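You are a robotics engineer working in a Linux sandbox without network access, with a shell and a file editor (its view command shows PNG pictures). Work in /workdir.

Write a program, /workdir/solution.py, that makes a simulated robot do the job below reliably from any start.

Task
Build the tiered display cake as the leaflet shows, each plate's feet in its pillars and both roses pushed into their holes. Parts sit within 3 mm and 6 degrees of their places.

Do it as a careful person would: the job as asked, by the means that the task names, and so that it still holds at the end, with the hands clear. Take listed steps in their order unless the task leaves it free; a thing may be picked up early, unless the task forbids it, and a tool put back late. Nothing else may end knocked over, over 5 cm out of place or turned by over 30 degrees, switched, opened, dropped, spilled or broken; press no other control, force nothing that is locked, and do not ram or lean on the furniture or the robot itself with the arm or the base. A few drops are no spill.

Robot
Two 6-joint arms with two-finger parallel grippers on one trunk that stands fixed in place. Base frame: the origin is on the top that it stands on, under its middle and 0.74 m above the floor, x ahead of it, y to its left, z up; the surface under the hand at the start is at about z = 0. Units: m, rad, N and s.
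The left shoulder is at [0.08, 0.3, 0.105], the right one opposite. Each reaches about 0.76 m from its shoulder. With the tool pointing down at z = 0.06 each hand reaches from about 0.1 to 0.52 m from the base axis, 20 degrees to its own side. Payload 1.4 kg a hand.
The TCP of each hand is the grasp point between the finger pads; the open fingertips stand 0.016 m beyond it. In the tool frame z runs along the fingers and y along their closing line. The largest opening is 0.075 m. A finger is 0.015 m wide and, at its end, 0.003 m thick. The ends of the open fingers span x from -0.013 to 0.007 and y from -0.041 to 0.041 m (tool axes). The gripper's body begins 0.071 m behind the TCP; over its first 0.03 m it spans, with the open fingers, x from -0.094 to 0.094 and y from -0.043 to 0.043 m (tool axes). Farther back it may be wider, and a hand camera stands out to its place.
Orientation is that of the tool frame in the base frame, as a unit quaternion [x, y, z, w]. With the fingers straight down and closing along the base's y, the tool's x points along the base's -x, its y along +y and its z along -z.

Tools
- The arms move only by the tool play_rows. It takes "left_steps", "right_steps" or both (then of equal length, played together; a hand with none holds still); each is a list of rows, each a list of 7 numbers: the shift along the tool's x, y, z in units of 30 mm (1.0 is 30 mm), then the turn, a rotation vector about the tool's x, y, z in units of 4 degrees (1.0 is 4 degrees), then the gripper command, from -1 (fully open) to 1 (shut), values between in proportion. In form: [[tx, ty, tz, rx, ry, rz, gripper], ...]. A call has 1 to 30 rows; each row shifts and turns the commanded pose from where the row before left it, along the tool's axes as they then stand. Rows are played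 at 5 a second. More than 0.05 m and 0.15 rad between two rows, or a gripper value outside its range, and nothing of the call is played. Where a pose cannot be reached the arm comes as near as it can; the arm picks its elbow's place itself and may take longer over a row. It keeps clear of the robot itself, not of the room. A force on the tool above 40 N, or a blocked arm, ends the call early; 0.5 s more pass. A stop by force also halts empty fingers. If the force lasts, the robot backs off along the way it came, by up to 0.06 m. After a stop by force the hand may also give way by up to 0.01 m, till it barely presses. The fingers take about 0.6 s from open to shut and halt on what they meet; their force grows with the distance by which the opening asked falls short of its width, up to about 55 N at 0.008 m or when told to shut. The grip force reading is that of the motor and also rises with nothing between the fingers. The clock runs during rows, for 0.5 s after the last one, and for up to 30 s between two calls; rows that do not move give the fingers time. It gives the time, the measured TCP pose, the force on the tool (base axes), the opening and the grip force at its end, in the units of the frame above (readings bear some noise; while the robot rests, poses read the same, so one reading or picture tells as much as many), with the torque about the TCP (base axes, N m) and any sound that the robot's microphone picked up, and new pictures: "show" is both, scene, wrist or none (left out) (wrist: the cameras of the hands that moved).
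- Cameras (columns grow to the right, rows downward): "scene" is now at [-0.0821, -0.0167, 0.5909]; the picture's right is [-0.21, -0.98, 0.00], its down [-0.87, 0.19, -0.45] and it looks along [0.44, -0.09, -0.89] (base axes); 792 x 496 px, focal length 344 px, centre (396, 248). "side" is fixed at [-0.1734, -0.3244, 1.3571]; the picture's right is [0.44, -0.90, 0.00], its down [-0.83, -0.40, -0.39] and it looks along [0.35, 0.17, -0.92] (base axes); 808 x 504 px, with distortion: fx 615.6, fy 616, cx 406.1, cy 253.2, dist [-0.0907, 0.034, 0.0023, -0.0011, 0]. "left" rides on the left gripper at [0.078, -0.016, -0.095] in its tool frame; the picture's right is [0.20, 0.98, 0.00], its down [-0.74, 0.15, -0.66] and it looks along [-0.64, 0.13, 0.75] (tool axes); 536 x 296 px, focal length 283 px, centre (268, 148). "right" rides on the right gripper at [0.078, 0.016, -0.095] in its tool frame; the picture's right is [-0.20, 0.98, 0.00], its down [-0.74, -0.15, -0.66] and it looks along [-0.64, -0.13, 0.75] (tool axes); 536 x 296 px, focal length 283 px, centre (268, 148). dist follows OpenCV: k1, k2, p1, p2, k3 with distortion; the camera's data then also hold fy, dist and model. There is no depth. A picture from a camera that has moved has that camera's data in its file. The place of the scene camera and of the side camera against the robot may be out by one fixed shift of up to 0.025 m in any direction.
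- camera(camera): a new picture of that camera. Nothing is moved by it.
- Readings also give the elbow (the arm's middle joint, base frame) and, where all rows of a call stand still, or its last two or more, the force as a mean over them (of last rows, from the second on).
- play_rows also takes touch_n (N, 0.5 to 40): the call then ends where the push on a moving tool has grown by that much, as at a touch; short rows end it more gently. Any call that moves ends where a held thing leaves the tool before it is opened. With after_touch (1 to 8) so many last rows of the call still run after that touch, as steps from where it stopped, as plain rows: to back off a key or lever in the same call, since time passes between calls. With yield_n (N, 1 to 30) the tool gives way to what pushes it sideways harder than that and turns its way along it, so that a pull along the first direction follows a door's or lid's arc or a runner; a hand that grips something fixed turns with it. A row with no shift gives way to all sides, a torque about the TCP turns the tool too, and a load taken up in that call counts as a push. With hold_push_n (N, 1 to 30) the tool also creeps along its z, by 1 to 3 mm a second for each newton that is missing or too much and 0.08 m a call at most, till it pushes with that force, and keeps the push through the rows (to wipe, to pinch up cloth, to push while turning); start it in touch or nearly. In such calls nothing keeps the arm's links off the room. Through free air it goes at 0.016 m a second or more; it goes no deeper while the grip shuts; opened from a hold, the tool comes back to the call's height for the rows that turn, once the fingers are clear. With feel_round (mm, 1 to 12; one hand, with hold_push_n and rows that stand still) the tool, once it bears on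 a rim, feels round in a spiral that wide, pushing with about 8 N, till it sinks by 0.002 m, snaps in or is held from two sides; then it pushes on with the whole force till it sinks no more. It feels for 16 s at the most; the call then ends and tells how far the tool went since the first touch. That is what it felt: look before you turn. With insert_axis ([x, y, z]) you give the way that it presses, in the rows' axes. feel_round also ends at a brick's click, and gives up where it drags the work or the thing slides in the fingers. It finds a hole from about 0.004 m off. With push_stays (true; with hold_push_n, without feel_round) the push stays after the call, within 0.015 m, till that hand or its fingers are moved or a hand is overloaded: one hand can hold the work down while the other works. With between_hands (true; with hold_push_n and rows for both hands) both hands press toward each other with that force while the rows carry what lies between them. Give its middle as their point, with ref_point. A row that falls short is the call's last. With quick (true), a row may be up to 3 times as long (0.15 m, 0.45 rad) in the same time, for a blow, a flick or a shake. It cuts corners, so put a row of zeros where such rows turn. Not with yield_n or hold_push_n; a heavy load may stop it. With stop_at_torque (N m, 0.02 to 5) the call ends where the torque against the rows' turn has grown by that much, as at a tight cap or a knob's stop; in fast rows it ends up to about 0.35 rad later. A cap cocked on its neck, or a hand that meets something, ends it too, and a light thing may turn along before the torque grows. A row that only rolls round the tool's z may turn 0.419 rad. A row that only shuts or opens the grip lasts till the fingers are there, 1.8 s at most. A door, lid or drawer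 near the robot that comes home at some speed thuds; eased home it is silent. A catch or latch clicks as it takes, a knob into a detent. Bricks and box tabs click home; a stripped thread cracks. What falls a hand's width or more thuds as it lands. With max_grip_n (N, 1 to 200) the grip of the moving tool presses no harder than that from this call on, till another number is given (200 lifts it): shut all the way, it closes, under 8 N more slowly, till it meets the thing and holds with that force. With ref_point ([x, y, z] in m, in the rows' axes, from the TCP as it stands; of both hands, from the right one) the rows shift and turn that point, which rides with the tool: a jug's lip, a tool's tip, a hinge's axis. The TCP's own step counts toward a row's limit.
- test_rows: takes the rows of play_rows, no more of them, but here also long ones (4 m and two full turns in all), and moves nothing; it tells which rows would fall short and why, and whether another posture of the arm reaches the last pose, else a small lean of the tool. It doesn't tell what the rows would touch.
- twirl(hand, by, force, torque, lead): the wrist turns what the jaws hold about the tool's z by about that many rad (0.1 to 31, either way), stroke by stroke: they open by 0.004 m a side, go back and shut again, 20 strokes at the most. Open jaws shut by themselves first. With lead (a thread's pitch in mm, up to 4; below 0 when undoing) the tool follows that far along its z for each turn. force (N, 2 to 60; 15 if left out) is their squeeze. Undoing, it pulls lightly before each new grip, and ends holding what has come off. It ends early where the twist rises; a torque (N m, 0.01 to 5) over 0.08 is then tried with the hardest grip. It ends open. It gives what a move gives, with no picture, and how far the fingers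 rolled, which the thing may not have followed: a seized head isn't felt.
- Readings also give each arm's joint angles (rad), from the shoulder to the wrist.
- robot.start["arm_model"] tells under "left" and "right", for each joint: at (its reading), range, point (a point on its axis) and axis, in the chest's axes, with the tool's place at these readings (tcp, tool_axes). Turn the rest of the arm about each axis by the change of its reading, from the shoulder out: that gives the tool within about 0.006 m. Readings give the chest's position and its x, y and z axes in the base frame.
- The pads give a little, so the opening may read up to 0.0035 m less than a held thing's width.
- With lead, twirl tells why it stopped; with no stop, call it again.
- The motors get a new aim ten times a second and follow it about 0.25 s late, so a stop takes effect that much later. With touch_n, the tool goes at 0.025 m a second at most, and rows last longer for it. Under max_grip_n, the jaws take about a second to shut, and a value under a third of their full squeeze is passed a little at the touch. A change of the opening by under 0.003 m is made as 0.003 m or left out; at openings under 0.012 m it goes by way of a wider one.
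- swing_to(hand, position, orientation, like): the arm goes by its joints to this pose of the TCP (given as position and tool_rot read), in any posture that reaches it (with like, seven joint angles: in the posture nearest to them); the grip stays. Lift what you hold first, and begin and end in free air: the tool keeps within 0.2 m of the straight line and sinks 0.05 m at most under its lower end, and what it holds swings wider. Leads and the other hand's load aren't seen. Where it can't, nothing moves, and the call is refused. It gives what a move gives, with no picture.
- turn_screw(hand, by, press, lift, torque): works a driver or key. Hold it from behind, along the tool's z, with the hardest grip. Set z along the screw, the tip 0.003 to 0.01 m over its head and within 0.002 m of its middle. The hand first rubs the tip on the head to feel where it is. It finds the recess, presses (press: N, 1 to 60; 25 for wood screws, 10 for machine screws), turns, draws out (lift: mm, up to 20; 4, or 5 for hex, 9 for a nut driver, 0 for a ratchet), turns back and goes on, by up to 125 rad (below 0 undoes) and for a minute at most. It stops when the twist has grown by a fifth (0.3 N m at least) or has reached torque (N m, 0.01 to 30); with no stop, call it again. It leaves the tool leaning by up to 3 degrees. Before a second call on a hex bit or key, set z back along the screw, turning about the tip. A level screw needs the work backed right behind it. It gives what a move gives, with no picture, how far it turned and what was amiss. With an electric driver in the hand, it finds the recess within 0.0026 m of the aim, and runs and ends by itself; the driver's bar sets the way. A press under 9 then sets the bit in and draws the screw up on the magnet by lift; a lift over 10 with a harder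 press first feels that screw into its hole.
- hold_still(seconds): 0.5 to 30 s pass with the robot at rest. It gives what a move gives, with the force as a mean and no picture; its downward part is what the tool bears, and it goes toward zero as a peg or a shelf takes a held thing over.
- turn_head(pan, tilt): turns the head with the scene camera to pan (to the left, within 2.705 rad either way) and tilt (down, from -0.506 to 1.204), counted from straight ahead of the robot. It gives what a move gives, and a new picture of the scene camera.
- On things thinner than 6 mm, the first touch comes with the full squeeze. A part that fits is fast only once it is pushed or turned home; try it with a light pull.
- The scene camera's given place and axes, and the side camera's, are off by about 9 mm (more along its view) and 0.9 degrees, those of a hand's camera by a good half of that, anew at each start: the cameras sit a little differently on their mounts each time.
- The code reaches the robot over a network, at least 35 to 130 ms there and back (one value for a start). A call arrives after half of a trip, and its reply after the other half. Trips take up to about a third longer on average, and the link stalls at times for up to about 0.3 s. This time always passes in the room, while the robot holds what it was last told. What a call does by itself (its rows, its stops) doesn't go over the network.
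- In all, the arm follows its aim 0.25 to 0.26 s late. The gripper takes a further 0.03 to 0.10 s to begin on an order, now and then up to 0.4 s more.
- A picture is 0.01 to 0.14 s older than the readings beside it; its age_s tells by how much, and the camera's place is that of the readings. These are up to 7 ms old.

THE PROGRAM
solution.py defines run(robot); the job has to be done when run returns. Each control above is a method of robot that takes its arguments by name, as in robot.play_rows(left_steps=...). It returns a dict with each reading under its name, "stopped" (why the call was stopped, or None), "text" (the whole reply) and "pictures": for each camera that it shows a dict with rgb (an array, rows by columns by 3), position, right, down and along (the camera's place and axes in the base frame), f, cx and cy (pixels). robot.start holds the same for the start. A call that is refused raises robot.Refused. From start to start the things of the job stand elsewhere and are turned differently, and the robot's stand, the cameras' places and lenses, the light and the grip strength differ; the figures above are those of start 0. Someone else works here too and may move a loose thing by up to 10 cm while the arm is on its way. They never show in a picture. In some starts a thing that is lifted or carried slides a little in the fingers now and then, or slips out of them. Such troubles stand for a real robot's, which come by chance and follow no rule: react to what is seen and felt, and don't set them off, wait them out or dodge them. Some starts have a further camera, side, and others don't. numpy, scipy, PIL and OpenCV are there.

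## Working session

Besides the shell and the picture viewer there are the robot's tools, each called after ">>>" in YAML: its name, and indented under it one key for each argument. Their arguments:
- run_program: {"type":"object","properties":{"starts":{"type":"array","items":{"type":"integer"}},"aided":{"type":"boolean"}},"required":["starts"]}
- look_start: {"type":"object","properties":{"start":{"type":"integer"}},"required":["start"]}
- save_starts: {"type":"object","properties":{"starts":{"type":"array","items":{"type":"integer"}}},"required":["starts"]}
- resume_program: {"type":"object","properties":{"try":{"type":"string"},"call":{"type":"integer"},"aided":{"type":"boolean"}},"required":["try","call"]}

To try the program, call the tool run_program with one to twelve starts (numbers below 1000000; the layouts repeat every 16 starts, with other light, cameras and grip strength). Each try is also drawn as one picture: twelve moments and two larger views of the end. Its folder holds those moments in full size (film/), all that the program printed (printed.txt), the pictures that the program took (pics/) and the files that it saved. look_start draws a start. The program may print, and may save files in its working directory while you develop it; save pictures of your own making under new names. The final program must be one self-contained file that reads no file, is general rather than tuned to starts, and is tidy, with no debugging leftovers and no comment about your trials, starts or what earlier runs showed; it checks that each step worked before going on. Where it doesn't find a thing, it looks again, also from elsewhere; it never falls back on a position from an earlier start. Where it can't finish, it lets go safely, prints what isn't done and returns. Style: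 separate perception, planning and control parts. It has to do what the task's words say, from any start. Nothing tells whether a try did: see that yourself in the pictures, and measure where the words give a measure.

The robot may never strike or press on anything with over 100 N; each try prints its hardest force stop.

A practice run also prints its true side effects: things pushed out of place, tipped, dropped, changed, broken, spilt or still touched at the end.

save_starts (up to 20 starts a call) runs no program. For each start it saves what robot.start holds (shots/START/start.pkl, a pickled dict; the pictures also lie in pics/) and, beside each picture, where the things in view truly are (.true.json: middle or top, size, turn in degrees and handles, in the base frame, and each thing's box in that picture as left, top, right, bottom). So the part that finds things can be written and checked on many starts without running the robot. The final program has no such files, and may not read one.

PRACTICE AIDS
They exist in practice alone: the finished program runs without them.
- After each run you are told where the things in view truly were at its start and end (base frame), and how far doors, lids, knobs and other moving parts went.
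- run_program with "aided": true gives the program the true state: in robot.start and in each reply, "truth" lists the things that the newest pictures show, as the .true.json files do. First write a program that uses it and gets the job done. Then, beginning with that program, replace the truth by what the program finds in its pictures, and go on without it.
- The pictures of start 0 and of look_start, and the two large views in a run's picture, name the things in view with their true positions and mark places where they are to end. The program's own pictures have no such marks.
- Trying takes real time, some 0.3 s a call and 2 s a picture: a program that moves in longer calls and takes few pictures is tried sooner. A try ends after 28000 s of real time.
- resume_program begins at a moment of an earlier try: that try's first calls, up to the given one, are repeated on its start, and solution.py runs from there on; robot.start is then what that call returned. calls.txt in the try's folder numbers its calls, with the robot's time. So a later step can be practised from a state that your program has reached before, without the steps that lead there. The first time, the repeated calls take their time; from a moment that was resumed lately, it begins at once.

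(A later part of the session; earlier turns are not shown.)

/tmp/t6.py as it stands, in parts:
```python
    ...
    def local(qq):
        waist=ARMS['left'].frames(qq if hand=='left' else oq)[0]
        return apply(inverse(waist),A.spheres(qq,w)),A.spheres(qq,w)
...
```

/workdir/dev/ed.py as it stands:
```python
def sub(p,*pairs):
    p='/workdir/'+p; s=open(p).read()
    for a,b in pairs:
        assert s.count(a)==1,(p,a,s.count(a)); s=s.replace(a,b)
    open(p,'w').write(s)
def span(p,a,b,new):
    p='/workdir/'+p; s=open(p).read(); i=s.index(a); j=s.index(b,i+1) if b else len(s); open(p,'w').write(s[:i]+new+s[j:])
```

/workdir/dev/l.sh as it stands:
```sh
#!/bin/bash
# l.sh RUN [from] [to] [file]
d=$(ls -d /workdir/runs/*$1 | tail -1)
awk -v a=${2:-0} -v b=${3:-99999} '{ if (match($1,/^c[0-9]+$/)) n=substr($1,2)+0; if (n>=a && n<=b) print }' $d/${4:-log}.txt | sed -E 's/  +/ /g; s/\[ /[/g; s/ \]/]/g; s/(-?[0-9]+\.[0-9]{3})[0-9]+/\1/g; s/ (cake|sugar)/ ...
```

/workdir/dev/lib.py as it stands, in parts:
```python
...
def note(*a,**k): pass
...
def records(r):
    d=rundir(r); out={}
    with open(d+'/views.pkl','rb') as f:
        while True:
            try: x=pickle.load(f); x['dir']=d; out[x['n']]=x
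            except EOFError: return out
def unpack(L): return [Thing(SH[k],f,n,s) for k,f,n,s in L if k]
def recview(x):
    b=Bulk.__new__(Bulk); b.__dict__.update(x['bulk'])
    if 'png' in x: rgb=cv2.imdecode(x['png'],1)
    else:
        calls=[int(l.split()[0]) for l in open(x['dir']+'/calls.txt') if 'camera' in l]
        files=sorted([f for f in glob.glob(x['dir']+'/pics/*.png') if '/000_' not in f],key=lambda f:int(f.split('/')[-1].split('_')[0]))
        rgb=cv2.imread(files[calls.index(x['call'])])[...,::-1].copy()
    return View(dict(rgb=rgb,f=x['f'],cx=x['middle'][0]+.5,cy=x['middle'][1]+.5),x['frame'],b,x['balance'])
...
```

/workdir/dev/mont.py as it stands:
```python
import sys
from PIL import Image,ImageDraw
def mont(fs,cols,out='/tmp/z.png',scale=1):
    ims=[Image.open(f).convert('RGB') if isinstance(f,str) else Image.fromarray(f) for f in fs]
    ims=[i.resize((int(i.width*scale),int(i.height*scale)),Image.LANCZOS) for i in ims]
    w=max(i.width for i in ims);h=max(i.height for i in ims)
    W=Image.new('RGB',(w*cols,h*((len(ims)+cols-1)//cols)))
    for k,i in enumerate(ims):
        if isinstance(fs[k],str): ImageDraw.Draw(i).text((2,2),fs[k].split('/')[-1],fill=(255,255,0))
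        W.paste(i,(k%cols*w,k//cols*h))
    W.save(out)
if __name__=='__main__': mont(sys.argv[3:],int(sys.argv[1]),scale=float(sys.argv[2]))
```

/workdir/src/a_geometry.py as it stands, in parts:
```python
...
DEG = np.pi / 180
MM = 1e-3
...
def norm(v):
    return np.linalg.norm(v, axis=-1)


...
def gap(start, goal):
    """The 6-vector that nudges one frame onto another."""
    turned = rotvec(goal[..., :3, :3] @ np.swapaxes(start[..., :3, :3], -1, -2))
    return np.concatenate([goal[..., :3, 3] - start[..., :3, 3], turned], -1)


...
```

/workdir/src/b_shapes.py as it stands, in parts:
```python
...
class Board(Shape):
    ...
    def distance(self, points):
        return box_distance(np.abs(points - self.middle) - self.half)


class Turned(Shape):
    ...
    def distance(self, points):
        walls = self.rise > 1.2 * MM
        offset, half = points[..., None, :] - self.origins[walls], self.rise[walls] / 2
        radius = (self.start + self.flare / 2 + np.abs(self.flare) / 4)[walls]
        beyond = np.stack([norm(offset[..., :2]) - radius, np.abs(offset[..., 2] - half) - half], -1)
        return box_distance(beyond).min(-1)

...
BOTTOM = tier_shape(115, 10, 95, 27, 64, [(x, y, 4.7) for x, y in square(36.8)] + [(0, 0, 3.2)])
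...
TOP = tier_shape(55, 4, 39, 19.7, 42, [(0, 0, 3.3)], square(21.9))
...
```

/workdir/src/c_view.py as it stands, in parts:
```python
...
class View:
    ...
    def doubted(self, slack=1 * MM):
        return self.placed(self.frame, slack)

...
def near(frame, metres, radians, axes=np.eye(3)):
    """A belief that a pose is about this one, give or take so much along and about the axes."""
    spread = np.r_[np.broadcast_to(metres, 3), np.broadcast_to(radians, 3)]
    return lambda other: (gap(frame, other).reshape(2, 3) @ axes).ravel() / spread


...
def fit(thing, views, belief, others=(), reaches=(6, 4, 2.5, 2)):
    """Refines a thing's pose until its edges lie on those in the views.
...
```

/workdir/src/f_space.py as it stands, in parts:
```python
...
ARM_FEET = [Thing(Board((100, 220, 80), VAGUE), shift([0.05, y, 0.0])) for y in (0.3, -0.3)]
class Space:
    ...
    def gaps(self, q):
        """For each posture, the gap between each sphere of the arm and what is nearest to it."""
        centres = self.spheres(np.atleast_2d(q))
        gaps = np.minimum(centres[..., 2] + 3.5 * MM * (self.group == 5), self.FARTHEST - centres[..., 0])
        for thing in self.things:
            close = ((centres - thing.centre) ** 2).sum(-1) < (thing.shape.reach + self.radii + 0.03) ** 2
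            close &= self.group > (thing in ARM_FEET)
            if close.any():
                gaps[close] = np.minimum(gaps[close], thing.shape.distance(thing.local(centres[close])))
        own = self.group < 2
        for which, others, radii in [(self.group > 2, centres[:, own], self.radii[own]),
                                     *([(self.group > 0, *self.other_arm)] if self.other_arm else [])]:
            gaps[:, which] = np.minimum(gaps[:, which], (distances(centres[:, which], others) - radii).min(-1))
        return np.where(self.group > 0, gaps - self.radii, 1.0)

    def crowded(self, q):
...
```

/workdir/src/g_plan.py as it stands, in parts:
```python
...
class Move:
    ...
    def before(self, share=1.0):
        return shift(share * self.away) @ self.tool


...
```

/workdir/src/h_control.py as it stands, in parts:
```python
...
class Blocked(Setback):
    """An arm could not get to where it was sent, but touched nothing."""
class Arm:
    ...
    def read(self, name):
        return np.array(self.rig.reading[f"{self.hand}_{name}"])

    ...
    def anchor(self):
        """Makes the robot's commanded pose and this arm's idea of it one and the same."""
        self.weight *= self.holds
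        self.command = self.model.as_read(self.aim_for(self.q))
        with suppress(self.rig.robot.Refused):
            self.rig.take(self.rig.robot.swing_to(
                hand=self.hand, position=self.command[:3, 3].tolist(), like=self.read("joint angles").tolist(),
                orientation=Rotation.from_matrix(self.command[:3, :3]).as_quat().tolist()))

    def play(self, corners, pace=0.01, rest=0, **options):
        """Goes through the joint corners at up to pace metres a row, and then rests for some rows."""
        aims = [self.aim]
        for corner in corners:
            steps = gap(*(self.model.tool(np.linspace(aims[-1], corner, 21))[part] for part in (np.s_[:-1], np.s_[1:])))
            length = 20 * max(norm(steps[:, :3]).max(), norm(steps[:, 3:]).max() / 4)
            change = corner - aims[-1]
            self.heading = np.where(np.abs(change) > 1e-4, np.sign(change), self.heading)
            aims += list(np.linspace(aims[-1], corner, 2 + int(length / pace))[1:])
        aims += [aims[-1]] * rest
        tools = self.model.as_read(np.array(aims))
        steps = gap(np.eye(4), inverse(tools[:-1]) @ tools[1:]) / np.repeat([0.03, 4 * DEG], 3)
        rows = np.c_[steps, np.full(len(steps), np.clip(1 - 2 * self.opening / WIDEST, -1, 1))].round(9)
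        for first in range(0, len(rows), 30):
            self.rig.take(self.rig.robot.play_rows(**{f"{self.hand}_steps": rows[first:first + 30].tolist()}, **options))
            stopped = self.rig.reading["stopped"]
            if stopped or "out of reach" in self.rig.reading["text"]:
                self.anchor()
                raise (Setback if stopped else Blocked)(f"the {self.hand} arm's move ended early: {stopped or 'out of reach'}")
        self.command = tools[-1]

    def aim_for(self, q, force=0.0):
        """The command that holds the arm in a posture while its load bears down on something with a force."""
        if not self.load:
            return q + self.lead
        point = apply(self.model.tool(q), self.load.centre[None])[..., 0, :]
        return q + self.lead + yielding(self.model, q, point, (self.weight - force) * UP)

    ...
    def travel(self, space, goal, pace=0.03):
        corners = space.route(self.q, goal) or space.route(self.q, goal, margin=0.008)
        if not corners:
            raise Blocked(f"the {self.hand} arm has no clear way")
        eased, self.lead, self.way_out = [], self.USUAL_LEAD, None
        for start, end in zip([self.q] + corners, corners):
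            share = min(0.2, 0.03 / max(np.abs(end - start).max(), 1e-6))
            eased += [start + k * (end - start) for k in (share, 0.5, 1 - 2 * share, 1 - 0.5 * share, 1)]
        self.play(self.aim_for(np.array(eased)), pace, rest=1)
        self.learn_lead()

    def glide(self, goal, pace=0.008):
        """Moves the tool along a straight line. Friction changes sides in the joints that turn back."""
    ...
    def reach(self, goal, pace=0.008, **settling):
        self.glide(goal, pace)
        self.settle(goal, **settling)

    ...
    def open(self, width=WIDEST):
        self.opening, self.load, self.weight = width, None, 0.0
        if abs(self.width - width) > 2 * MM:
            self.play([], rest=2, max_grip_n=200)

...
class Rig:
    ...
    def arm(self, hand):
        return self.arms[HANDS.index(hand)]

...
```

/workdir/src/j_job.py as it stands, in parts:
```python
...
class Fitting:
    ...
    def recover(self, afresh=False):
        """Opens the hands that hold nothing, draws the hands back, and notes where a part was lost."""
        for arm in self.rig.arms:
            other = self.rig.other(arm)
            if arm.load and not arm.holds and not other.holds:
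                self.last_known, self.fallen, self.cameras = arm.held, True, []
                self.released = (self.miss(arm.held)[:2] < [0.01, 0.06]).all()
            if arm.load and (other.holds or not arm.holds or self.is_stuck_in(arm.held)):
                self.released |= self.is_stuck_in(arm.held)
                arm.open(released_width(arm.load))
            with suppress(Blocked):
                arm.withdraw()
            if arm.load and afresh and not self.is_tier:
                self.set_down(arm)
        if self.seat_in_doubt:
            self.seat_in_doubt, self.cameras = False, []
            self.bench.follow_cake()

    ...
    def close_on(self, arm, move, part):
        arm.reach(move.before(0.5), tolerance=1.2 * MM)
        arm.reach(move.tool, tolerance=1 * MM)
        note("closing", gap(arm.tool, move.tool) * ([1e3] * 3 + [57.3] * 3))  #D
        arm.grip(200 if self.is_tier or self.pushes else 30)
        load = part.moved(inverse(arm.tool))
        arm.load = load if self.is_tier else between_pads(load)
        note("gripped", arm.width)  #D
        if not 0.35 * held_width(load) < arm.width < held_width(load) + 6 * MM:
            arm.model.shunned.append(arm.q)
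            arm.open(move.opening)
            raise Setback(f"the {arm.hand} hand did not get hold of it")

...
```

```bash
cd /workdir && cat > /tmp/e6.py <<'EOF'
exec(open('/workdir/dev/ed.py').read())
sub('src/f_space.py',
('''        return np.where(self.group > 0, gaps - self.radii, 1.0)
''','''        # The robot keeps a wide and uncertain berth round the arms' feet, so gaps to those count for less.
        feet = np.min([foot.shape.distance(foot.local(centres)) for foot in ARM_FEET], 0) - self.radii
        feet = np.where((self.group > 1) & (self.group < 6), np.maximum(feet - 14 * MM, 0.25 * feet), 1.0)
        return np.where(self.group > 0, np.minimum(gaps - self.radii, feet), 1.0)
'''))
sub('src/h_control.py',
('''                self.anchor()
                raise''','''                self.anchor()
                self.model.shunned.append(self.q)
                raise'''),
('''        self.play(self.aim_for(np.array(eased)), pace, rest=1)
''','''        self.play(self.aim_for(np.array(eased)), pace, rest=1)
        if (np.abs(self.aim - self.aim_for(self.q)) > 3.5 * self.FRICTION).any():
            self.anchor()
'''),
('''        self.weight *= self.holds
''','''        note("anchoring", self.hand, np.degrees(self.aim - self.aim_for(self.q)).round(1), self.weight)  #D
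        self.weight *= self.holds
'''))
sub('src/j_job.py',
('''        arm.reach(move.before(0.5), tolerance=1.2 * MM)
        arm.reach(move.tool, tolerance=1 * MM)
''','''        with suppress(Blocked):
            arm.reach(move.before(0.5), tolerance=1.2 * MM)
            arm.reach(move.tool, tolerance=1 * MM)
        if norm(gap(arm.tool, move.tool)[:3]) > 5 * MM:
            raise Blocked(f"the {arm.hand} hand cannot get to it")
'''))
EOF
python3 /tmp/e6.py; cat > dev/stack.py <<'EOF'
exec(open('/workdir/dev/lib.py').read())
for r in sys.argv[1:]:
    R=records(r); last={}; print(r,end=': ')
    for x in R.values():
        T={t['name']:np.array(t['centre']) for t in x['truth'] or []}; last.update({k:v for k,v in T.items() if k=='bottom cake tier'})
        for k,z in (('middle cake tier',.135),('top cake tier',.22),('red sugar rose',.25)):
            if k in T and abs(T[k][2]-z)<.0015 and norm(T[k][:2]-last['bottom cake tier'][:2])<.01 and not np.array_equal(last.get(k),T[k]):
                last[k]=T[k]; print('c%d %s %s;'%(x['call'],k[:3],((T[k]-last['bottom cake tier'])[:2]*1e3).round().astype(int)),end=' ')
    print()
EOF
python3 dev/stack.py 030_start{2,6,10,11,14,15} 028_start{0,4} 025_start{7,8,12} 024_start{1,3,5}; W=150 dev/l.sh 030_start11 | tail -14;  W=170 dev/l.sh 030_start11 0 9999 trace | tail -13
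```

```text
030_start2: c567 mid [1 1]; c664 mid [0 1]; c740 mid [1 1]; c786 mid [1 0]; c830 top [1 1]; c872 top [2 1]; c872 red [2 1]; 
030_start6: c345 mid [0 1]; c398 mid [1 1]; c435 mid [0 1]; c479 mid [0 2]; c570 top [1 1]; c617 mid [0 1]; c617 top [0 1]; c617 red [-1  1]; 
030_start10: c343 mid [0 1]; c385 mid [0 0]; c534 top [0 1]; c571 top [-1  1]; c571 red [-2  0]; 
030_start11: c366 mid [0 0]; c406 mid [ 0 -1]; c493 mid [ 1 -1]; c563 mid [1 0]; c608 top [ 2 -1]; c656 mid [ 1 -1]; c656 top [ 3 -1]; c656 red [ 3 -2]; 
030_start14: c379 mid [-1 -1]; c456 mid [ 0 -1]; c683 top [ 0 -1]; c727 top [1 0]; c727 red [ 1 -1]; 
030_start15: c416 mid [0 1]; c590 mid [1 1]; c627 mid [0 2]; c634 mid [0 1]; c641 mid [0 2]; c691 mid [1 1]; c736 top [2 2]; c879 top [2 1]; c879 red [2 1]; 
028_start0: c403 mid [0 0]; c499 mid [-1  0]; c602 mid [0 0]; c635 top [1 1]; c684 red [0 0]; c710 top [1 0]; c710 red [1 0]; 
028_start4: c406 mid [0 0]; c442 mid [ 0 -1]; c527 mid [0 0]; c572 mid [-1 -1]; c618 top [-1  1]; c660 mid [-1  0]; c660 red [-1  0]; c689 top [0 0]; c689 red [0 0]; 
025_start7: c354 mid [1 0]; c423 mid [ 1 -1]; c573 top [0 0]; c616 top [1 1]; c616 red [1 1]; 
025_start8: c348 mid [ 0 -1]; c384 mid [-1  0]; c546 mid [-1 -1]; c588 top [-1  0]; c644 mid [-1  0]; c644 top [ 0 -1]; c644 red [-1 -1]; 
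025_start12: c379 mid [-1 -1]; c419 mid [ 0 -1]; c459 mid [-1 -1]; c548 mid [ 0 -1]; c592 mid [ 1 -1]; c629 top [ 1 -1]; c671 top [2 0]; c671 red [ 1 -1]; 
024_start1: c382 mid [0 0]; c481 mid [1 0]; c561 mid [ 1 -1]; c609 mid [1 0]; c797 top [1 1]; c850 top [3 0]; c850 red [3 0]; 
024_start3: c405 mid [0 0]; c478 mid [ 1 -1]; c522 mid [0 1]; c741 top [0 1]; c782 top [0 0]; c782 red [-1  0]; 
024_start5: c453 mid [0 0]; c504 mid [ 0 -1]; c976 top [-1 -2]; c1014 top [1 0]; c1014 red [0 0]; 
c642 held <red rose [.308 -.049 .285] tilt 1.7 az 180 s .55> [-1.252 1.361 -.226 -.084 -1.764 .026] TRUE red rose [.31, -.05, .285] tilt 2 yaw -120.0 
c647 anchor .567 [.837 -1.225 -.673 -.136 .133 .] 
c647 anchor .735 [1.954 -1.011 -.284 .227 .042 -.] 
c647 held <red rose [.310 -.049 .265] tilt 2.0 az 50 s .53> [-.372 .511 -.091 -1.408 1.043 .035] TRUE red rose [.312, -.05, .265] tilt 1 yaw -120.0 [.
c647 aimed [.407 -.434 1.541 1.548 -1.314 -.] 
c648 lowered .011 [.116 -1.077 -11.049 -1.666 1.729 -.064] 
c649 pressed 4 .010 [-.947 -.204 -10.386 -.448 .499 -.272] 
c650 pressed 8 .008 [-.609 1.246 -8.093 .160 .167 -.108] 
c651 pressed 12 .003 [-.022 2.180 -3.783 .686 -.353 -.017] 
c652 pressed 16 -.003 [.724 2.812 2.905 1.124 -.750 -.245] 
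c657 anchor .589 [2.073 -1.385 -.624 -.148 .097 -.] 
c657 anchor .747 [2.418 -1.040 -.462 .176 .216 .] 
c657 check <red rose [.309 -.050 .250] tilt 2.1 az 36 s .58> [.904 .506 2.051] TRUE red rose [.313, -.052, .25] tilt 2 yaw -120.0 [.63 .55] #167 #168
c659 cpu 320 
c643 right glide [308.5 -55.2 286.] lead [-1.6 -.8 6.5 1. -.9 .3] q [38. 2. 69. 74. 20. -23.] [-.1 -.8 -.2 -.2 .4 -.2] F [2. 1.5 2.7] w .033
c644 right settle [308.9 -57.3 288.] lead [-1.6 -1.4 7.2 .8 -1. .2] q [38. 2. 69. 74. 20. -23.] [-.1 -.8 -.5 .1 .2 -.2] F [1.1 .4 .1] w .033
c645 right glide [310.1 -57. 280.] lead [-.7 -1.3 7.4 .9 -1.4 .1] q [38. 2. 71. 72. 20. -23.] [-.1 -1. -.2 -.4 -. -.2] F [1.2 .7 1.4] w .033
c648 right glide [309.7 -57.3 275.4] lead [-1.4 -1.2 -3.3 -.5 .6 .3] q [37. -3. 80. 64. 21. -23.] [-.1 .1 .3 .4 .2 -.4] F [1.3 .2 2.7] w .033
c649 right press [310.7 -58.1 274.8] lead [-6.6 -8.4 -9. -2.9 2.2 -.7] q [37. -2. 77. 67. 21. -24.] [.1 .3 .2 3. -1.2 .1] F [-.6 .3 1.3] w .033
c650 right press [310.4 -59.6 272.5] lead [-12. -14.5 -22.3 -5.6 5. -.9] q [37. -1. 78. 67. 21. -24.] [.1 1. 1.3 5. -1.8 .1] F [.7 .7 7.] w .033
c651 right press [309.8 -60.5 268.1] lead [-18. -21.7 -34.2 -8.4 7.6 -1.2] q [37. -1. 78. 67. 20. -24.] [.1 1.7 2.4 7. -2.5 -.] F [.6 .8 9.4] w .033
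c652 right press [309.1 -61.2 261.5] lead [-24.8 -30. -44.6 -11.4 10.2 -1.7] q [37. -2. 80. 67. 20. -24.] [.1 2.4 3.3 9.2 -3.4 .2] F [.5 1.4 12.8] w .033
c653 right press [310.8 -59. 264.9] lead [-2.2 -3.2 3. -.1 -.9 .] q [37. -2. 80. 66. 21. -24.] [.1 -1. .4 .1 -.5 -.3] F [-1.4 -.2 .] w .033
c654 right open [310.8 -60.1 264.8] lead [-2.2 -2.1 3.1 .1 -.8 .2] q [37. -2. 80. 66. 21. -24.] [.1 -.9 .4 -. -.2 -.3] F [. .2 .5] w .041
c655 right glide [312.1 -60.6 298.7] lead [-2.4 .2 5.3 .5 -.5 .2] q [37. 2. 66. 75. 21. -24.] [.2 -.3 -.7 .3 .1 .] F [-2.2 -.4 -3.6] w .041
c658 left travel [280.2 389.7 272.6] lead [.4 .6 1.7 .2 -.9 -.1] q [25. -30. 100. 65. -5. 5.] [.4 -.6 .4 -.7 -.5 .3] F [.2 . -.8] w .074
c659 right travel [281.3 -390.1 271.5] lead [-.7 -.2 2.8 -.2 -.4 .] q [-25. -30. 101. 64. 5. -5.] [-.2 -.1 -.4 .2 .2 -.2] F [.9 -.5 .7] w .041
```

```bash
cd /workdir && cat > /tmp/t10.py <<'EOF'
exec(open('/workdir/dev/lib.py').read())
E={}
for r in sys.argv[1:]:
    R=list(records(r).values()); X=[x for x in R if x['tag']=='check'][-2:]; oth=unpack(X[0]['others'])+unpack(X[0]['things'])
    tier={t.shape:t for t in oth}; T={}
    for x in R: T.update({t['name']:np.array(t['centre']) for t in x['truth'] or []})
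    true=(T['top cake tier']-T['bottom cake tier'])[:2]*1e3; V=[recview(x) for x in X]
    def off(sh,views):
        t=tier[sh]; s=fit(t,views,near(t.frame,[3*MM,3*MM,.5*MM],.3*DEG),[o for o in oth if o is not t]); return (s.centre-t.centre)[:2]*1e3,s
    a,s=off(TOP,[v.doubted() for v in V]); b,sb=off(BOTTOM,[v.doubted() for v in V])
    print(r,true.round(),'abs',a.round(1),'bottom',b.round(1),[len(m) for m in sb.marks],'each',[(x['cam'][0],off(TOP,[v])[0].round(1)) for x,v in zip(X,V)], 'cake err',((tier[BOTTOM].centre-T['bottom cake tier'])[:2]*1e3).round(1))
    E.setdefault('abs',[]).append(a-true); E.setdefault('rel',[]).append(a-b-true)
for k,e in E.items(): print(k,np.mean(e,0),np.std(e,0))
EOF
python3 /tmp/t10.py 030_start{2,6,10,11,14,15} 028_start{0,4} 025_start{7,8,12} 024_start{1,3,5} | sed 's/array//g'
```

```text
030_start2 [2. 1.] abs [2.1 1. ] bottom [0. 0.] [0, 0] each [('l', ([2.2, 1.7])), ('r', ([1.9, 0.6]))] cake err [ 0.4 -0.2]
030_start6 [0. 1.] abs [-0.4  1. ] bottom [-1.  -0.3] [54, 0] each [('l', ([-1.1,  1.7])), ('r', ([-0.2,  0.6]))] cake err [ 0.4 -0.9]
030_start10 [-1.  1.] abs [-0.6 -0.1] bottom [0. 0.] [0, 0] each [('l', ([-1.6,  1.3])), ('r', ([ 0.3, -0.7]))] cake err [ 0.  -0.1]
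030_start11 [ 3. -1.] abs [ 2.6 -1.2] bottom [0. 0.] [0, 0] each [('l', ([ 2.3, -1.4])), ('r', ([ 2.4, -1.2]))] cake err [ 0.1 -0.5]
030_start14 [1. 0.] abs [2.3 0.2] bottom [0. 0.] [0, 0] each [('l', ([2.7, 2.1])), ('r', ([ 0.7, -0.8]))] cake err [ 0.3 -0.9]
030_start15 [2. 1.] abs [1.6 0.4] bottom [0. 0.] [0, 0] each [('r', ([ 1.5, -0.8])), ('l', ([2.5, 0.9]))] cake err [-1.3  0.8]
028_start0 [1. 0.] abs [0.8 0.9] bottom [-0.3 -0.2] [11, 13] each [('l', ([0.2, 1. ])), ('l', ([0.7, 0.4]))] cake err [2.1 0.8]
028_start4 [0. 0.] abs [-1.3  0.9] bottom [0. 0.] [0, 0] each [('l', ([-1.8,  0.7])), ('r', ([-0.8,  0.3]))] cake err [-0.   0.4]
025_start7 [1. 1.] abs [ 1.  -0.5] bottom [ 0.  -0.5] [0, 59] each [('r', ([ 2.1, -1. ])), ('l', ([0.8, 0.6]))] cake err [ 0.1 -2. ]
025_start8 [ 0. -1.] abs [-0.5 -0.6] bottom [0. 0.] [0, 0] each [('r', ([-0.9, -1.4])), ('l', ([ 0.1, -0.2]))] cake err [-0.8  0.3]
025_start12 [2. 0.] abs [ 1.  -1.2] bottom [0. 0.] [0, 0] each [('l', ([1.2, 0. ])), ('r', ([ 0.9, -1.6]))] cake err [0.1 0.1]
024_start1 [3. 0.] abs [2.5 0.4] bottom [0. 0.] [0, 0] each [('l', ([2.3, 0.6])), ('r', ([2.2, 0.6]))] cake err [3.5 1.1]
024_start3 [0. 0.] abs [0.4 0.7] bottom [0.6 0.6] [26, 0] each [('l', ([0.8, 1.4])), ('r', ([0.1, 0.3]))] cake err [-1.8  0.8]
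024_start5 [1. 0.] abs [ 1.  -0.4] bottom [0. 0.] [0, 0] each [('l', ([1.7, 1.2])), ('r', ([ 0.2, -0.4]))] cake err [ 1.6 -1.6]
abs [-0.196 -0.111] [0.615 0.74 ]
rel [-0.142 -0.082] [0.632 0.68 ]
```

```bash
cd /workdir && wc -l src/* && cat src/j_job.py
```

```text
   241 src/a_geometry.py
   213 src/b_shapes.py
   240 src/c_view.py
   146 src/d_find.py
   109 src/e_calibrate.py
   147 src/f_space.py
   284 src/g_plan.py
   215 src/h_control.py
   289 src/i_scene.py
   355 src/j_job.py
  2239 total


@dataclass(eq=False)
class Step:
    """One part, the tier that carries it, and its place on that tier."""
    name: str
    shape: Turned
    base: Turned
    place: np.ndarray


TOLERANCE = np.array([3 * MM, 3 * MM, 6 * DEG])
FAR_FIRST = [3, 0, 2, 1]
LEAFLET_STEPS = [
    Step("pink rose", ROSE, BOTTOM, BOTTOM.holes[4]),
    *(Step("tall pillar", TALL, BOTTOM, hole) for hole in BOTTOM.holes[FAR_FIRST]),
    Step("middle tier", MIDDLE, BOTTOM, UP * (BOTTOM.top + TALL.top)),
    *(Step("short pillar", SHORT, MIDDLE, hole) for hole in MIDDLE.holes[FAR_FIRST]),
    Step("top tier", TOP, MIDDLE, UP * (MIDDLE.top + SHORT.top)),
    Step("red rose", ROSE, TOP, TOP.holes[0])]


class Fitting:
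    """Carries out the first of the steps still to do: takes the part, brings it over its seat, sets it in and checks it."""

    ATTEMPTS = 12

    def __init__(self, bench, steps):
        self.bench, self.rig, self.step = bench, bench.rig, steps[0]
        self.name, self.shape, self.is_tier = self.step.name, self.step.shape, self.step.shape in STANDS
        self.wanted = [step.name for step in steps if step.shape not in STANDS]
        self.last_known = bench.tiers.get(self.shape)
        self.released = self.fallen = self.seat_in_doubt = False
        self.passed_over, self.pushes, self.cameras = 0, 0, []

    @property
    def base(self):
        return self.bench.tiers[self.step.base]

    @property
    def seat(self):
        return self.base.frame @ shift(self.step.place)

    def miss(self, part):
        """How a part is off its seat: the distance across, the height and the angle."""
        way = gap(seated_pose(part, self.seat), part.frame)
        return np.array([norm(way[:2]), way[2], norm(way[3:])])

    def is_stuck_in(self, part):
        return self.shape is ROSE and (self.miss(part) < [3 * MM, 7 * MM, 20 * DEG]).all()

    @property
    def stuck(self):
        """Whether the pictures plainly showed a rose part of the way in its hole. Pulling it out would drag the cake."""
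        return bool(self.last_known) and self.last_known.score > 0.4 and self.is_stuck_in(self.last_known)

    def space_for(self, hand, width, load=None, ignored=()):
        other = self.rig.arm(other_hand(hand)).model
        return Space(self.rig.arm(hand).model, self.bench.besides(*ignored), bulk_of(other, parked(other)), width, load)

    def carry_out(self):
        for arm in self.rig.arms:
            arm.model.shunned.clear()
        for attempt in range(self.ATTEMPTS):
            self.bench.unrest = min(0.7 * attempt, 2.0)
            try:
                self.recover(afresh=attempt % 4 == 3)
                if not self.released:
                    self.deliver()
                return self.check()
            except Setback as setback:
                print(f"{self.name}: {setback}")
                note("SETBACK", setback)  #D
        raise Setback(f"the {self.name} could not be put in place")

    def deliver(self):
        delivery = Delivery(self.shape, self.seat, self.space_for)
        arm = next((arm for arm in self.rig.arms if arm.load), None) or self.pick(delivery)
        if not self.is_stuck_in(arm.held):
            arm = self.bring(arm, delivery)
            self.line_up(arm)
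        self.push_home(arm)

    # ---- After a setback ----

    def recover(self, afresh=False):
        """Opens the hands that hold nothing, draws the hands back, and notes where a part was lost."""
        for arm in self.rig.arms:
            other = self.rig.other(arm)
            if arm.load and not arm.holds and not other.holds:
                self.last_known, self.fallen, self.cameras = arm.held, True, []
                self.released = (self.miss(arm.held)[:2] < [0.01, 0.06]).all()
            if arm.load and (other.holds or not arm.holds or self.is_stuck_in(arm.held)):
                self.released |= self.is_stuck_in(arm.held)
                arm.open(released_width(arm.load))
            with suppress(Blocked):
                arm.withdraw()
            if arm.load and afresh and not self.is_tier:
                self.set_down(arm)
        if self.seat_in_doubt:
            self.seat_in_doubt, self.cameras = False, []
            self.bench.follow_cake()

    def set_down(self, arm):
        """Lays a small part on the table; rests a tier on its stand or else on its pillars."""
        if self.is_tier:
            rests = self.bench.furniture[STANDS[self.shape]].frame @ pose(turn(2, np.arange(0, 90, 10) * DEG))
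            moves = (Delivery(self.shape, rest, self.space_for).seating(arm.hand, arm.load) for rest in [*rests, self.seat])
            move = next(filter(None, moves), None)
        else:
            move = setting_down(self.space_for(arm.hand, arm.width, arm.load), arm.hand)
        if not move:
            raise Setback("there is no way to put it down")
        self.approach(move).glide(move.tool, 0.004)
        self.last_known = self.bench.remember(arm.held)
        self.let_go(arm, arm.tool[:3, :3] @ leaving(arm.load) if self.is_tier else move.away)

    # ---- Taking the part ----

    def find(self):
        bench, clues = self.bench, CLUES_ON_CAKE.get(self.shape)
        if self.is_tier:
            return bench.locate_tier(self.last_known)
        if self.stuck:
            return self.last_known, []
        if self.fallen:
            spot = self.last_known.centre - UP * backdrop(self.last_known.centre, DOWN, bench.fixtures)[0]
            bench.take_stock(bench.look_down(spot, (0.24, 0.28)), 0.45, clues if bench.on_a_tier(self.last_known) else CLUES)
        known = sum(part.name == self.name for part in bench.loose)
        if known < (self.wanted.count(self.name) if self.fallen or self.passed_over else 1):
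            bench.search([name for name in self.wanted if name == self.name], clues)
        self.fallen = False
        return bench.locate(self.name, self.passed_over)

    def approach(self, move, share=1.0):
        arm = self.rig.arm(move.hand)
        if not arm.load:
            arm.open(move.opening)
        self.bench.go(arm, arm.model.solve(move.before(share)))
        arm.settle(move.before(share), 1.5 * MM)
        arm.way_out = move.before(share)
        return arm

    def close_on(self, arm, move, part):
        with suppress(Blocked):
            arm.reach(move.before(0.5), tolerance=1.2 * MM)
            arm.reach(move.tool, tolerance=1 * MM)
        if norm(gap(arm.tool, move.tool)[:3]) > 5 * MM:
            raise Blocked(f"the {arm.hand} hand cannot get to it")
        note("closing", gap(arm.tool, move.tool) * ([1e3] * 3 + [57.3] * 3))  #D
        arm.grip(200 if self.is_tier or self.pushes else 30)
        load = part.moved(inverse(arm.tool))
        arm.load = load if self.is_tier else between_pads(load)
        note("gripped", arm.width)  #D
        if not 0.35 * held_width(load) < arm.width < held_width(load) + 6 * MM:
            arm.model.shunned.append(arm.q)
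            arm.open(move.opening)
            raise Setback(f"the {arm.hand} hand did not get hold of it")

    def pick(self, delivery):
        bench = self.bench
        part, views = self.find()
        move = delivery.picking(part)
        if not move:
            self.passed_over += 1
            raise Setback("no hand can take it where it lies")
        note("pick", move.hand, move.cost, move.opening, move.tool[:3, 2], (inverse(move.tool) @ part.frame)[:3, 2:].T.ravel())  #D
        arm = self.approach(move)
        view, others = bench.look(None if self.is_tier else arm), bench.besides(part)
        seen = fit(part, [view.doubted(3 * MM) if self.is_tier else view] + views, resting_belief(part), others)
        score = fit(seen, [view], near(seen.frame, (2 if self.is_tier else 0.5) * MM, 1 * DEG), others, (3, 2)).score
        note("hover", seen, score, true_near(seen.centre), view=view, things=[seen], others=others)  #D
        if Outline(seen, view, others).share > 0.2 and (score < 0.3 or norm(seen.centre - part.centre) > 7 * MM):
            part.score = 0.0
            raise Setback("it is no longer where it was")
        if not self.is_tier and not self.stuck:
            move.tool = seen.frame @ inverse(part.frame) @ move.tool
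            part = bench.remember(seen, part)
        self.close_on(arm, move, part)
        bench.forget(part)
        if self.is_tier:
            arm.bear(WEIGHTS[self.shape])
            arm.way_out = shift(0.025 * UP) @ move.tool
            arm.reach(arm.way_out, 0.004, tolerance=2 * MM)
        elif not self.is_stuck_in(part):
            arm.withdraw()
        return arm

    # ---- Bringing it to its seat ----

    def study_load(self, arm, views):
        """Finds how the part lies in the hand, and tells whether the views show it."""
        if not arm.holds:
            raise Setback(f"it slipped out of the {arm.hand} hand")
        seen = find_held(arm.held, arm.tool, views, self.bench.things)
        note("held", seen, gap(arm.held.frame, seen.frame) * ([1e3] * 3 + [57.3] * 3), true_near(seen.centre), seen.scores.round(2), view=views, things=[seen], others=self.bench.things)  #D
        from_outside = [norm(view.eye - (arm.tool @ arm.model.mount)[:3, 3]) > 0.02 for view in views]
        shown = seen.score > 0.25 and not (seen.scores[from_outside] < 0.25).all()
        if shown:
            arm.load = seen.moved(inverse(arm.tool))
        return shown

    def study_over_seat(self, arm, views):
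        anchored = [self.bench.anchored(view, self.base) for view in views]
        if not any(anchored):
            self.seat_in_doubt = True
            raise Setback(f"the {TIER_NAMES[self.step.base]} is not seen where it was")
        if not self.study_load(arm, [exact or view.doubted() for exact, view in zip(anchored, views)]):
            raise Setback("the pictures do not show how it lies in the hand")

    def bring(self, arm, delivery):
        """Gets the part over its seat, in the sight of the other hand; gives the arm that then holds it."""
        for _ in range(8):
            move, planned = delivery.onward(arm.hand, arm.load), arm.load
            if not move:
                break
            note("onward", move.hand, move.cost, move.offer is not None, move.tool[:3, 2], move.tool[:3, 3])  #D
            if move.offer is not None:
                arm = self.hand_over(arm, move)
                continue
            self.approach(move)
            self.study_over_seat(arm, self.views_of_load(arm))
            if as_planned(planned, arm.load):
                return arm
        raise Setback("there is no way to its seat")

    def views_of_load(self, arm):
        """Pictures of the held part from different sides. The cameras that took the last ones stay there."""
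        held, observer = arm.held, self.rig.other(arm)
        views = [] if self.is_tier else [self.bench.look(arm)]
        self.cameras, wanted = [None] + [arm] * len(views), inspections(held)
        telling = [view for view in views if self.shape is not ROSE and view.frame[2, 2] < -0.3]
        for target, ranges, elevations, sights, keep_low in wanted[len(telling):]:
            with suppress(Blocked):
                views.append(self.bench.watch(target, ranges, elevations, sights, view_dislike(held, keep_low, telling)))
                telling.append(views[-1])
                self.cameras[0] = observer
        return views if self.cameras[0] else views + [self.bench.look()]

    def hand_over(self, giver, move):
        self.bench.go(giver, giver.model.solve(move.offer))
        giver.settle(move.offer, 1.5 * MM)
        planned = giver.load.moved(move.offer)
        views = [view.doubted() for view in self.views_of_load(giver)]
        if not self.study_load(giver, views):
            raise Setback("the pictures do not show how it lies in the hand")
        if not as_planned(planned, giver.held):
            return giver
        grasp = inverse(planned.frame) @ move.tool
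        move.tool = giver.held.frame @ grasp
        taker, offered = self.approach(move, 1.3), giver.held
        self.study_load(giver, [self.bench.look(taker), self.bench.look(giver).doubted()])
        if not as_planned(offered, giver.held):
            return giver
        move.tool = giver.held.frame @ grasp
        self.close_on(taker, move, giver.held)
        if self.is_tier:
            taker.bear(giver.weight)
        taker.way_out = None
        self.let_go(giver, giver.tool[:3, :3] @ leaving(giver.load) * 1.3)
        return taker

    @staticmethod
    def let_go(arm, away):
        was_loaded, spot = arm.weight, arm.tool
        if was_loaded:
            arm.bear(0.0)
        arm.way_out = shift(away) @ spot
        arm.open(released_width(arm.load))
        if was_loaded:
            arm.settle(spot, 3 * MM)
        arm.withdraw()

    # ---- Setting it in ----

    def tool_over_seat(self, arm, height=0.0):
        return shift(height * UP) @ seated_pose(arm.held, self.seat) @ inverse(arm.load.frame)

    def line_up(self, arm):
        """Brings the peg, or the feet, just over the seat."""
        clear, tolerance = 4 * MM - self.shape.bottom, MM * np.array([0.7, 0.7, 2.0])
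        arm.reach(self.tool_over_seat(arm, clear + 6 * MM), 0.005, tolerance=2 * tolerance)
        for _ in range(3):
            tip = arm.load.at(UP * self.shape.bottom)
            arm.reach(self.tool_over_seat(arm, clear), 0.004, point=tip, tolerance=tolerance)
            self.study_over_seat(arm, [self.bench.look(camera) for camera in self.cameras])
            miss = gap(arm.tool @ shift(tip), self.tool_over_seat(arm, clear) @ shift(tip))
            note("aimed", miss * ([1e3] * 3 + [57.3] * 3))  #D
            if norm(miss[:2]) < 1.3 * MM and norm(miss[3:]) < (1.2 if self.is_tier else 2.5) * DEG:
                break

    def push_home(self, arm):
        """Lowers the part into its seat, pushes until it sinks no further, and lets go."""
        home, depth = self.tool_over_seat(arm), -self.shape.bottom
        arm.way_out = self.tool_over_seat(arm, 0.035)
        arm.glide(home, 0.003)
        heights = [np.inf, self.miss(arm.held)[1]]
        note("lowered", heights[-1], gap(arm.tool, home) * ([1e3] * 3 + [57.3] * 3))  #D
        for force in (4, 8, 12, 16, 20, 24, 28, 32) if self.shape is ROSE else (2, 4, 6):
            at_rest = self.shape is not ROSE or force > 16 + 8 * self.pushes and heights[-2] - heights[-1] < 1 * MM
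            if force > 8 and heights[-1] > depth - 2 * MM or at_rest and heights[-1] < 1 * MM or heights[-1] < -2.5 * MM:
                break
            arm.press(home, force)
            heights.append(self.miss(arm.held)[1])
            note("pressed", force, heights[-1], gap(arm.tool, home) * ([1e3] * 3 + [57.3] * 3))  #D
        if heights[-1] > 0.55 * depth:
            self.seat_in_doubt = True
            raise Setback("it does not go into its seat")
        arm.press(arm.tool, arm.weight)
        self.last_known, self.released = arm.held, True
        self.pushes += self.shape is ROSE
        self.let_go(arm, arm.tool[:3, :3] @ leaving(arm.load) if self.is_tier else 0.035 * UP)

    def check(self):
        """Makes sure that the part sits in its seat; in doubt, by pictures from further sides."""
        bench = self.bench
        placed = replace(self.last_known, frame=seated_pose(self.last_known, self.seat))
        self.last_known = bench.remember(placed, self.last_known)
        limits = TOLERANCE * (1.0 if self.pushes > 1 else [0.8, 0.8, 0.35 if self.is_tier else 0.75])
        views, self.cameras = [bench.look(camera) for camera in self.cameras], []
        for further in range(3):
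            if further or not views:
                target, ranges, elevations, sights, keep_low = inspections(placed)[0]
                views.append(bench.watch(target, ranges, elevations, sights[sights[:, 2] >= self.seat[2, 3] - 1 * MM],
                                         view_dislike(placed, keep_low, views), [placed]))
            seen = fit(placed, [bench.anchored(view, self.base) or view.doubted() for view in views],
                       near(placed.frame, 2 * MM, 3 * DEG), bench.besides(placed), (8, 5, 3, 2))
            note("check", seen, self.miss(seen) * [1e3, 1e3, 57.3], true_near(seen.centre), seen.scores.round(2), view=views, things=[seen], others=bench.besides(placed))  #D
            if seen.score > 0.33 and (np.abs(self.miss(seen)) < limits).all():
                return bench.build_in(placed)
        self.last_known, self.released, self.fallen = bench.remember(seen, placed), False, True
        raise Setback("it does not sit in its place")


def run(robot):
    bench, steps, fitting = Bench(Rig(robot)), list(LEAFLET_STEPS), None
    bench, steps = restore(bench, steps)  #D
    try:
        if bench.head is None:  #D
         bench.explore()
         bench.search([step.name for step in steps if step.shape not in STANDS])
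        while steps:
            checkpoint(bench, 12 - len(steps), steps[0].name)  #D
            fitting = Fitting(bench, steps)
            fitting.carry_out()
            steps.pop(0)
    except (Setback, robot.Refused) as failure:
        print(f"Giving up: {failure}. Not in place: {', '.join(step.name for step in steps)}.")
    for arm in sorted(bench.rig.arms, key=lambda arm: not arm.holds):
        with suppress(Setback, robot.Refused):
            if arm.load:
                fitting.recover()
            if arm.holds:
                fitting.set_down(arm)
            bench.park(arm)
```

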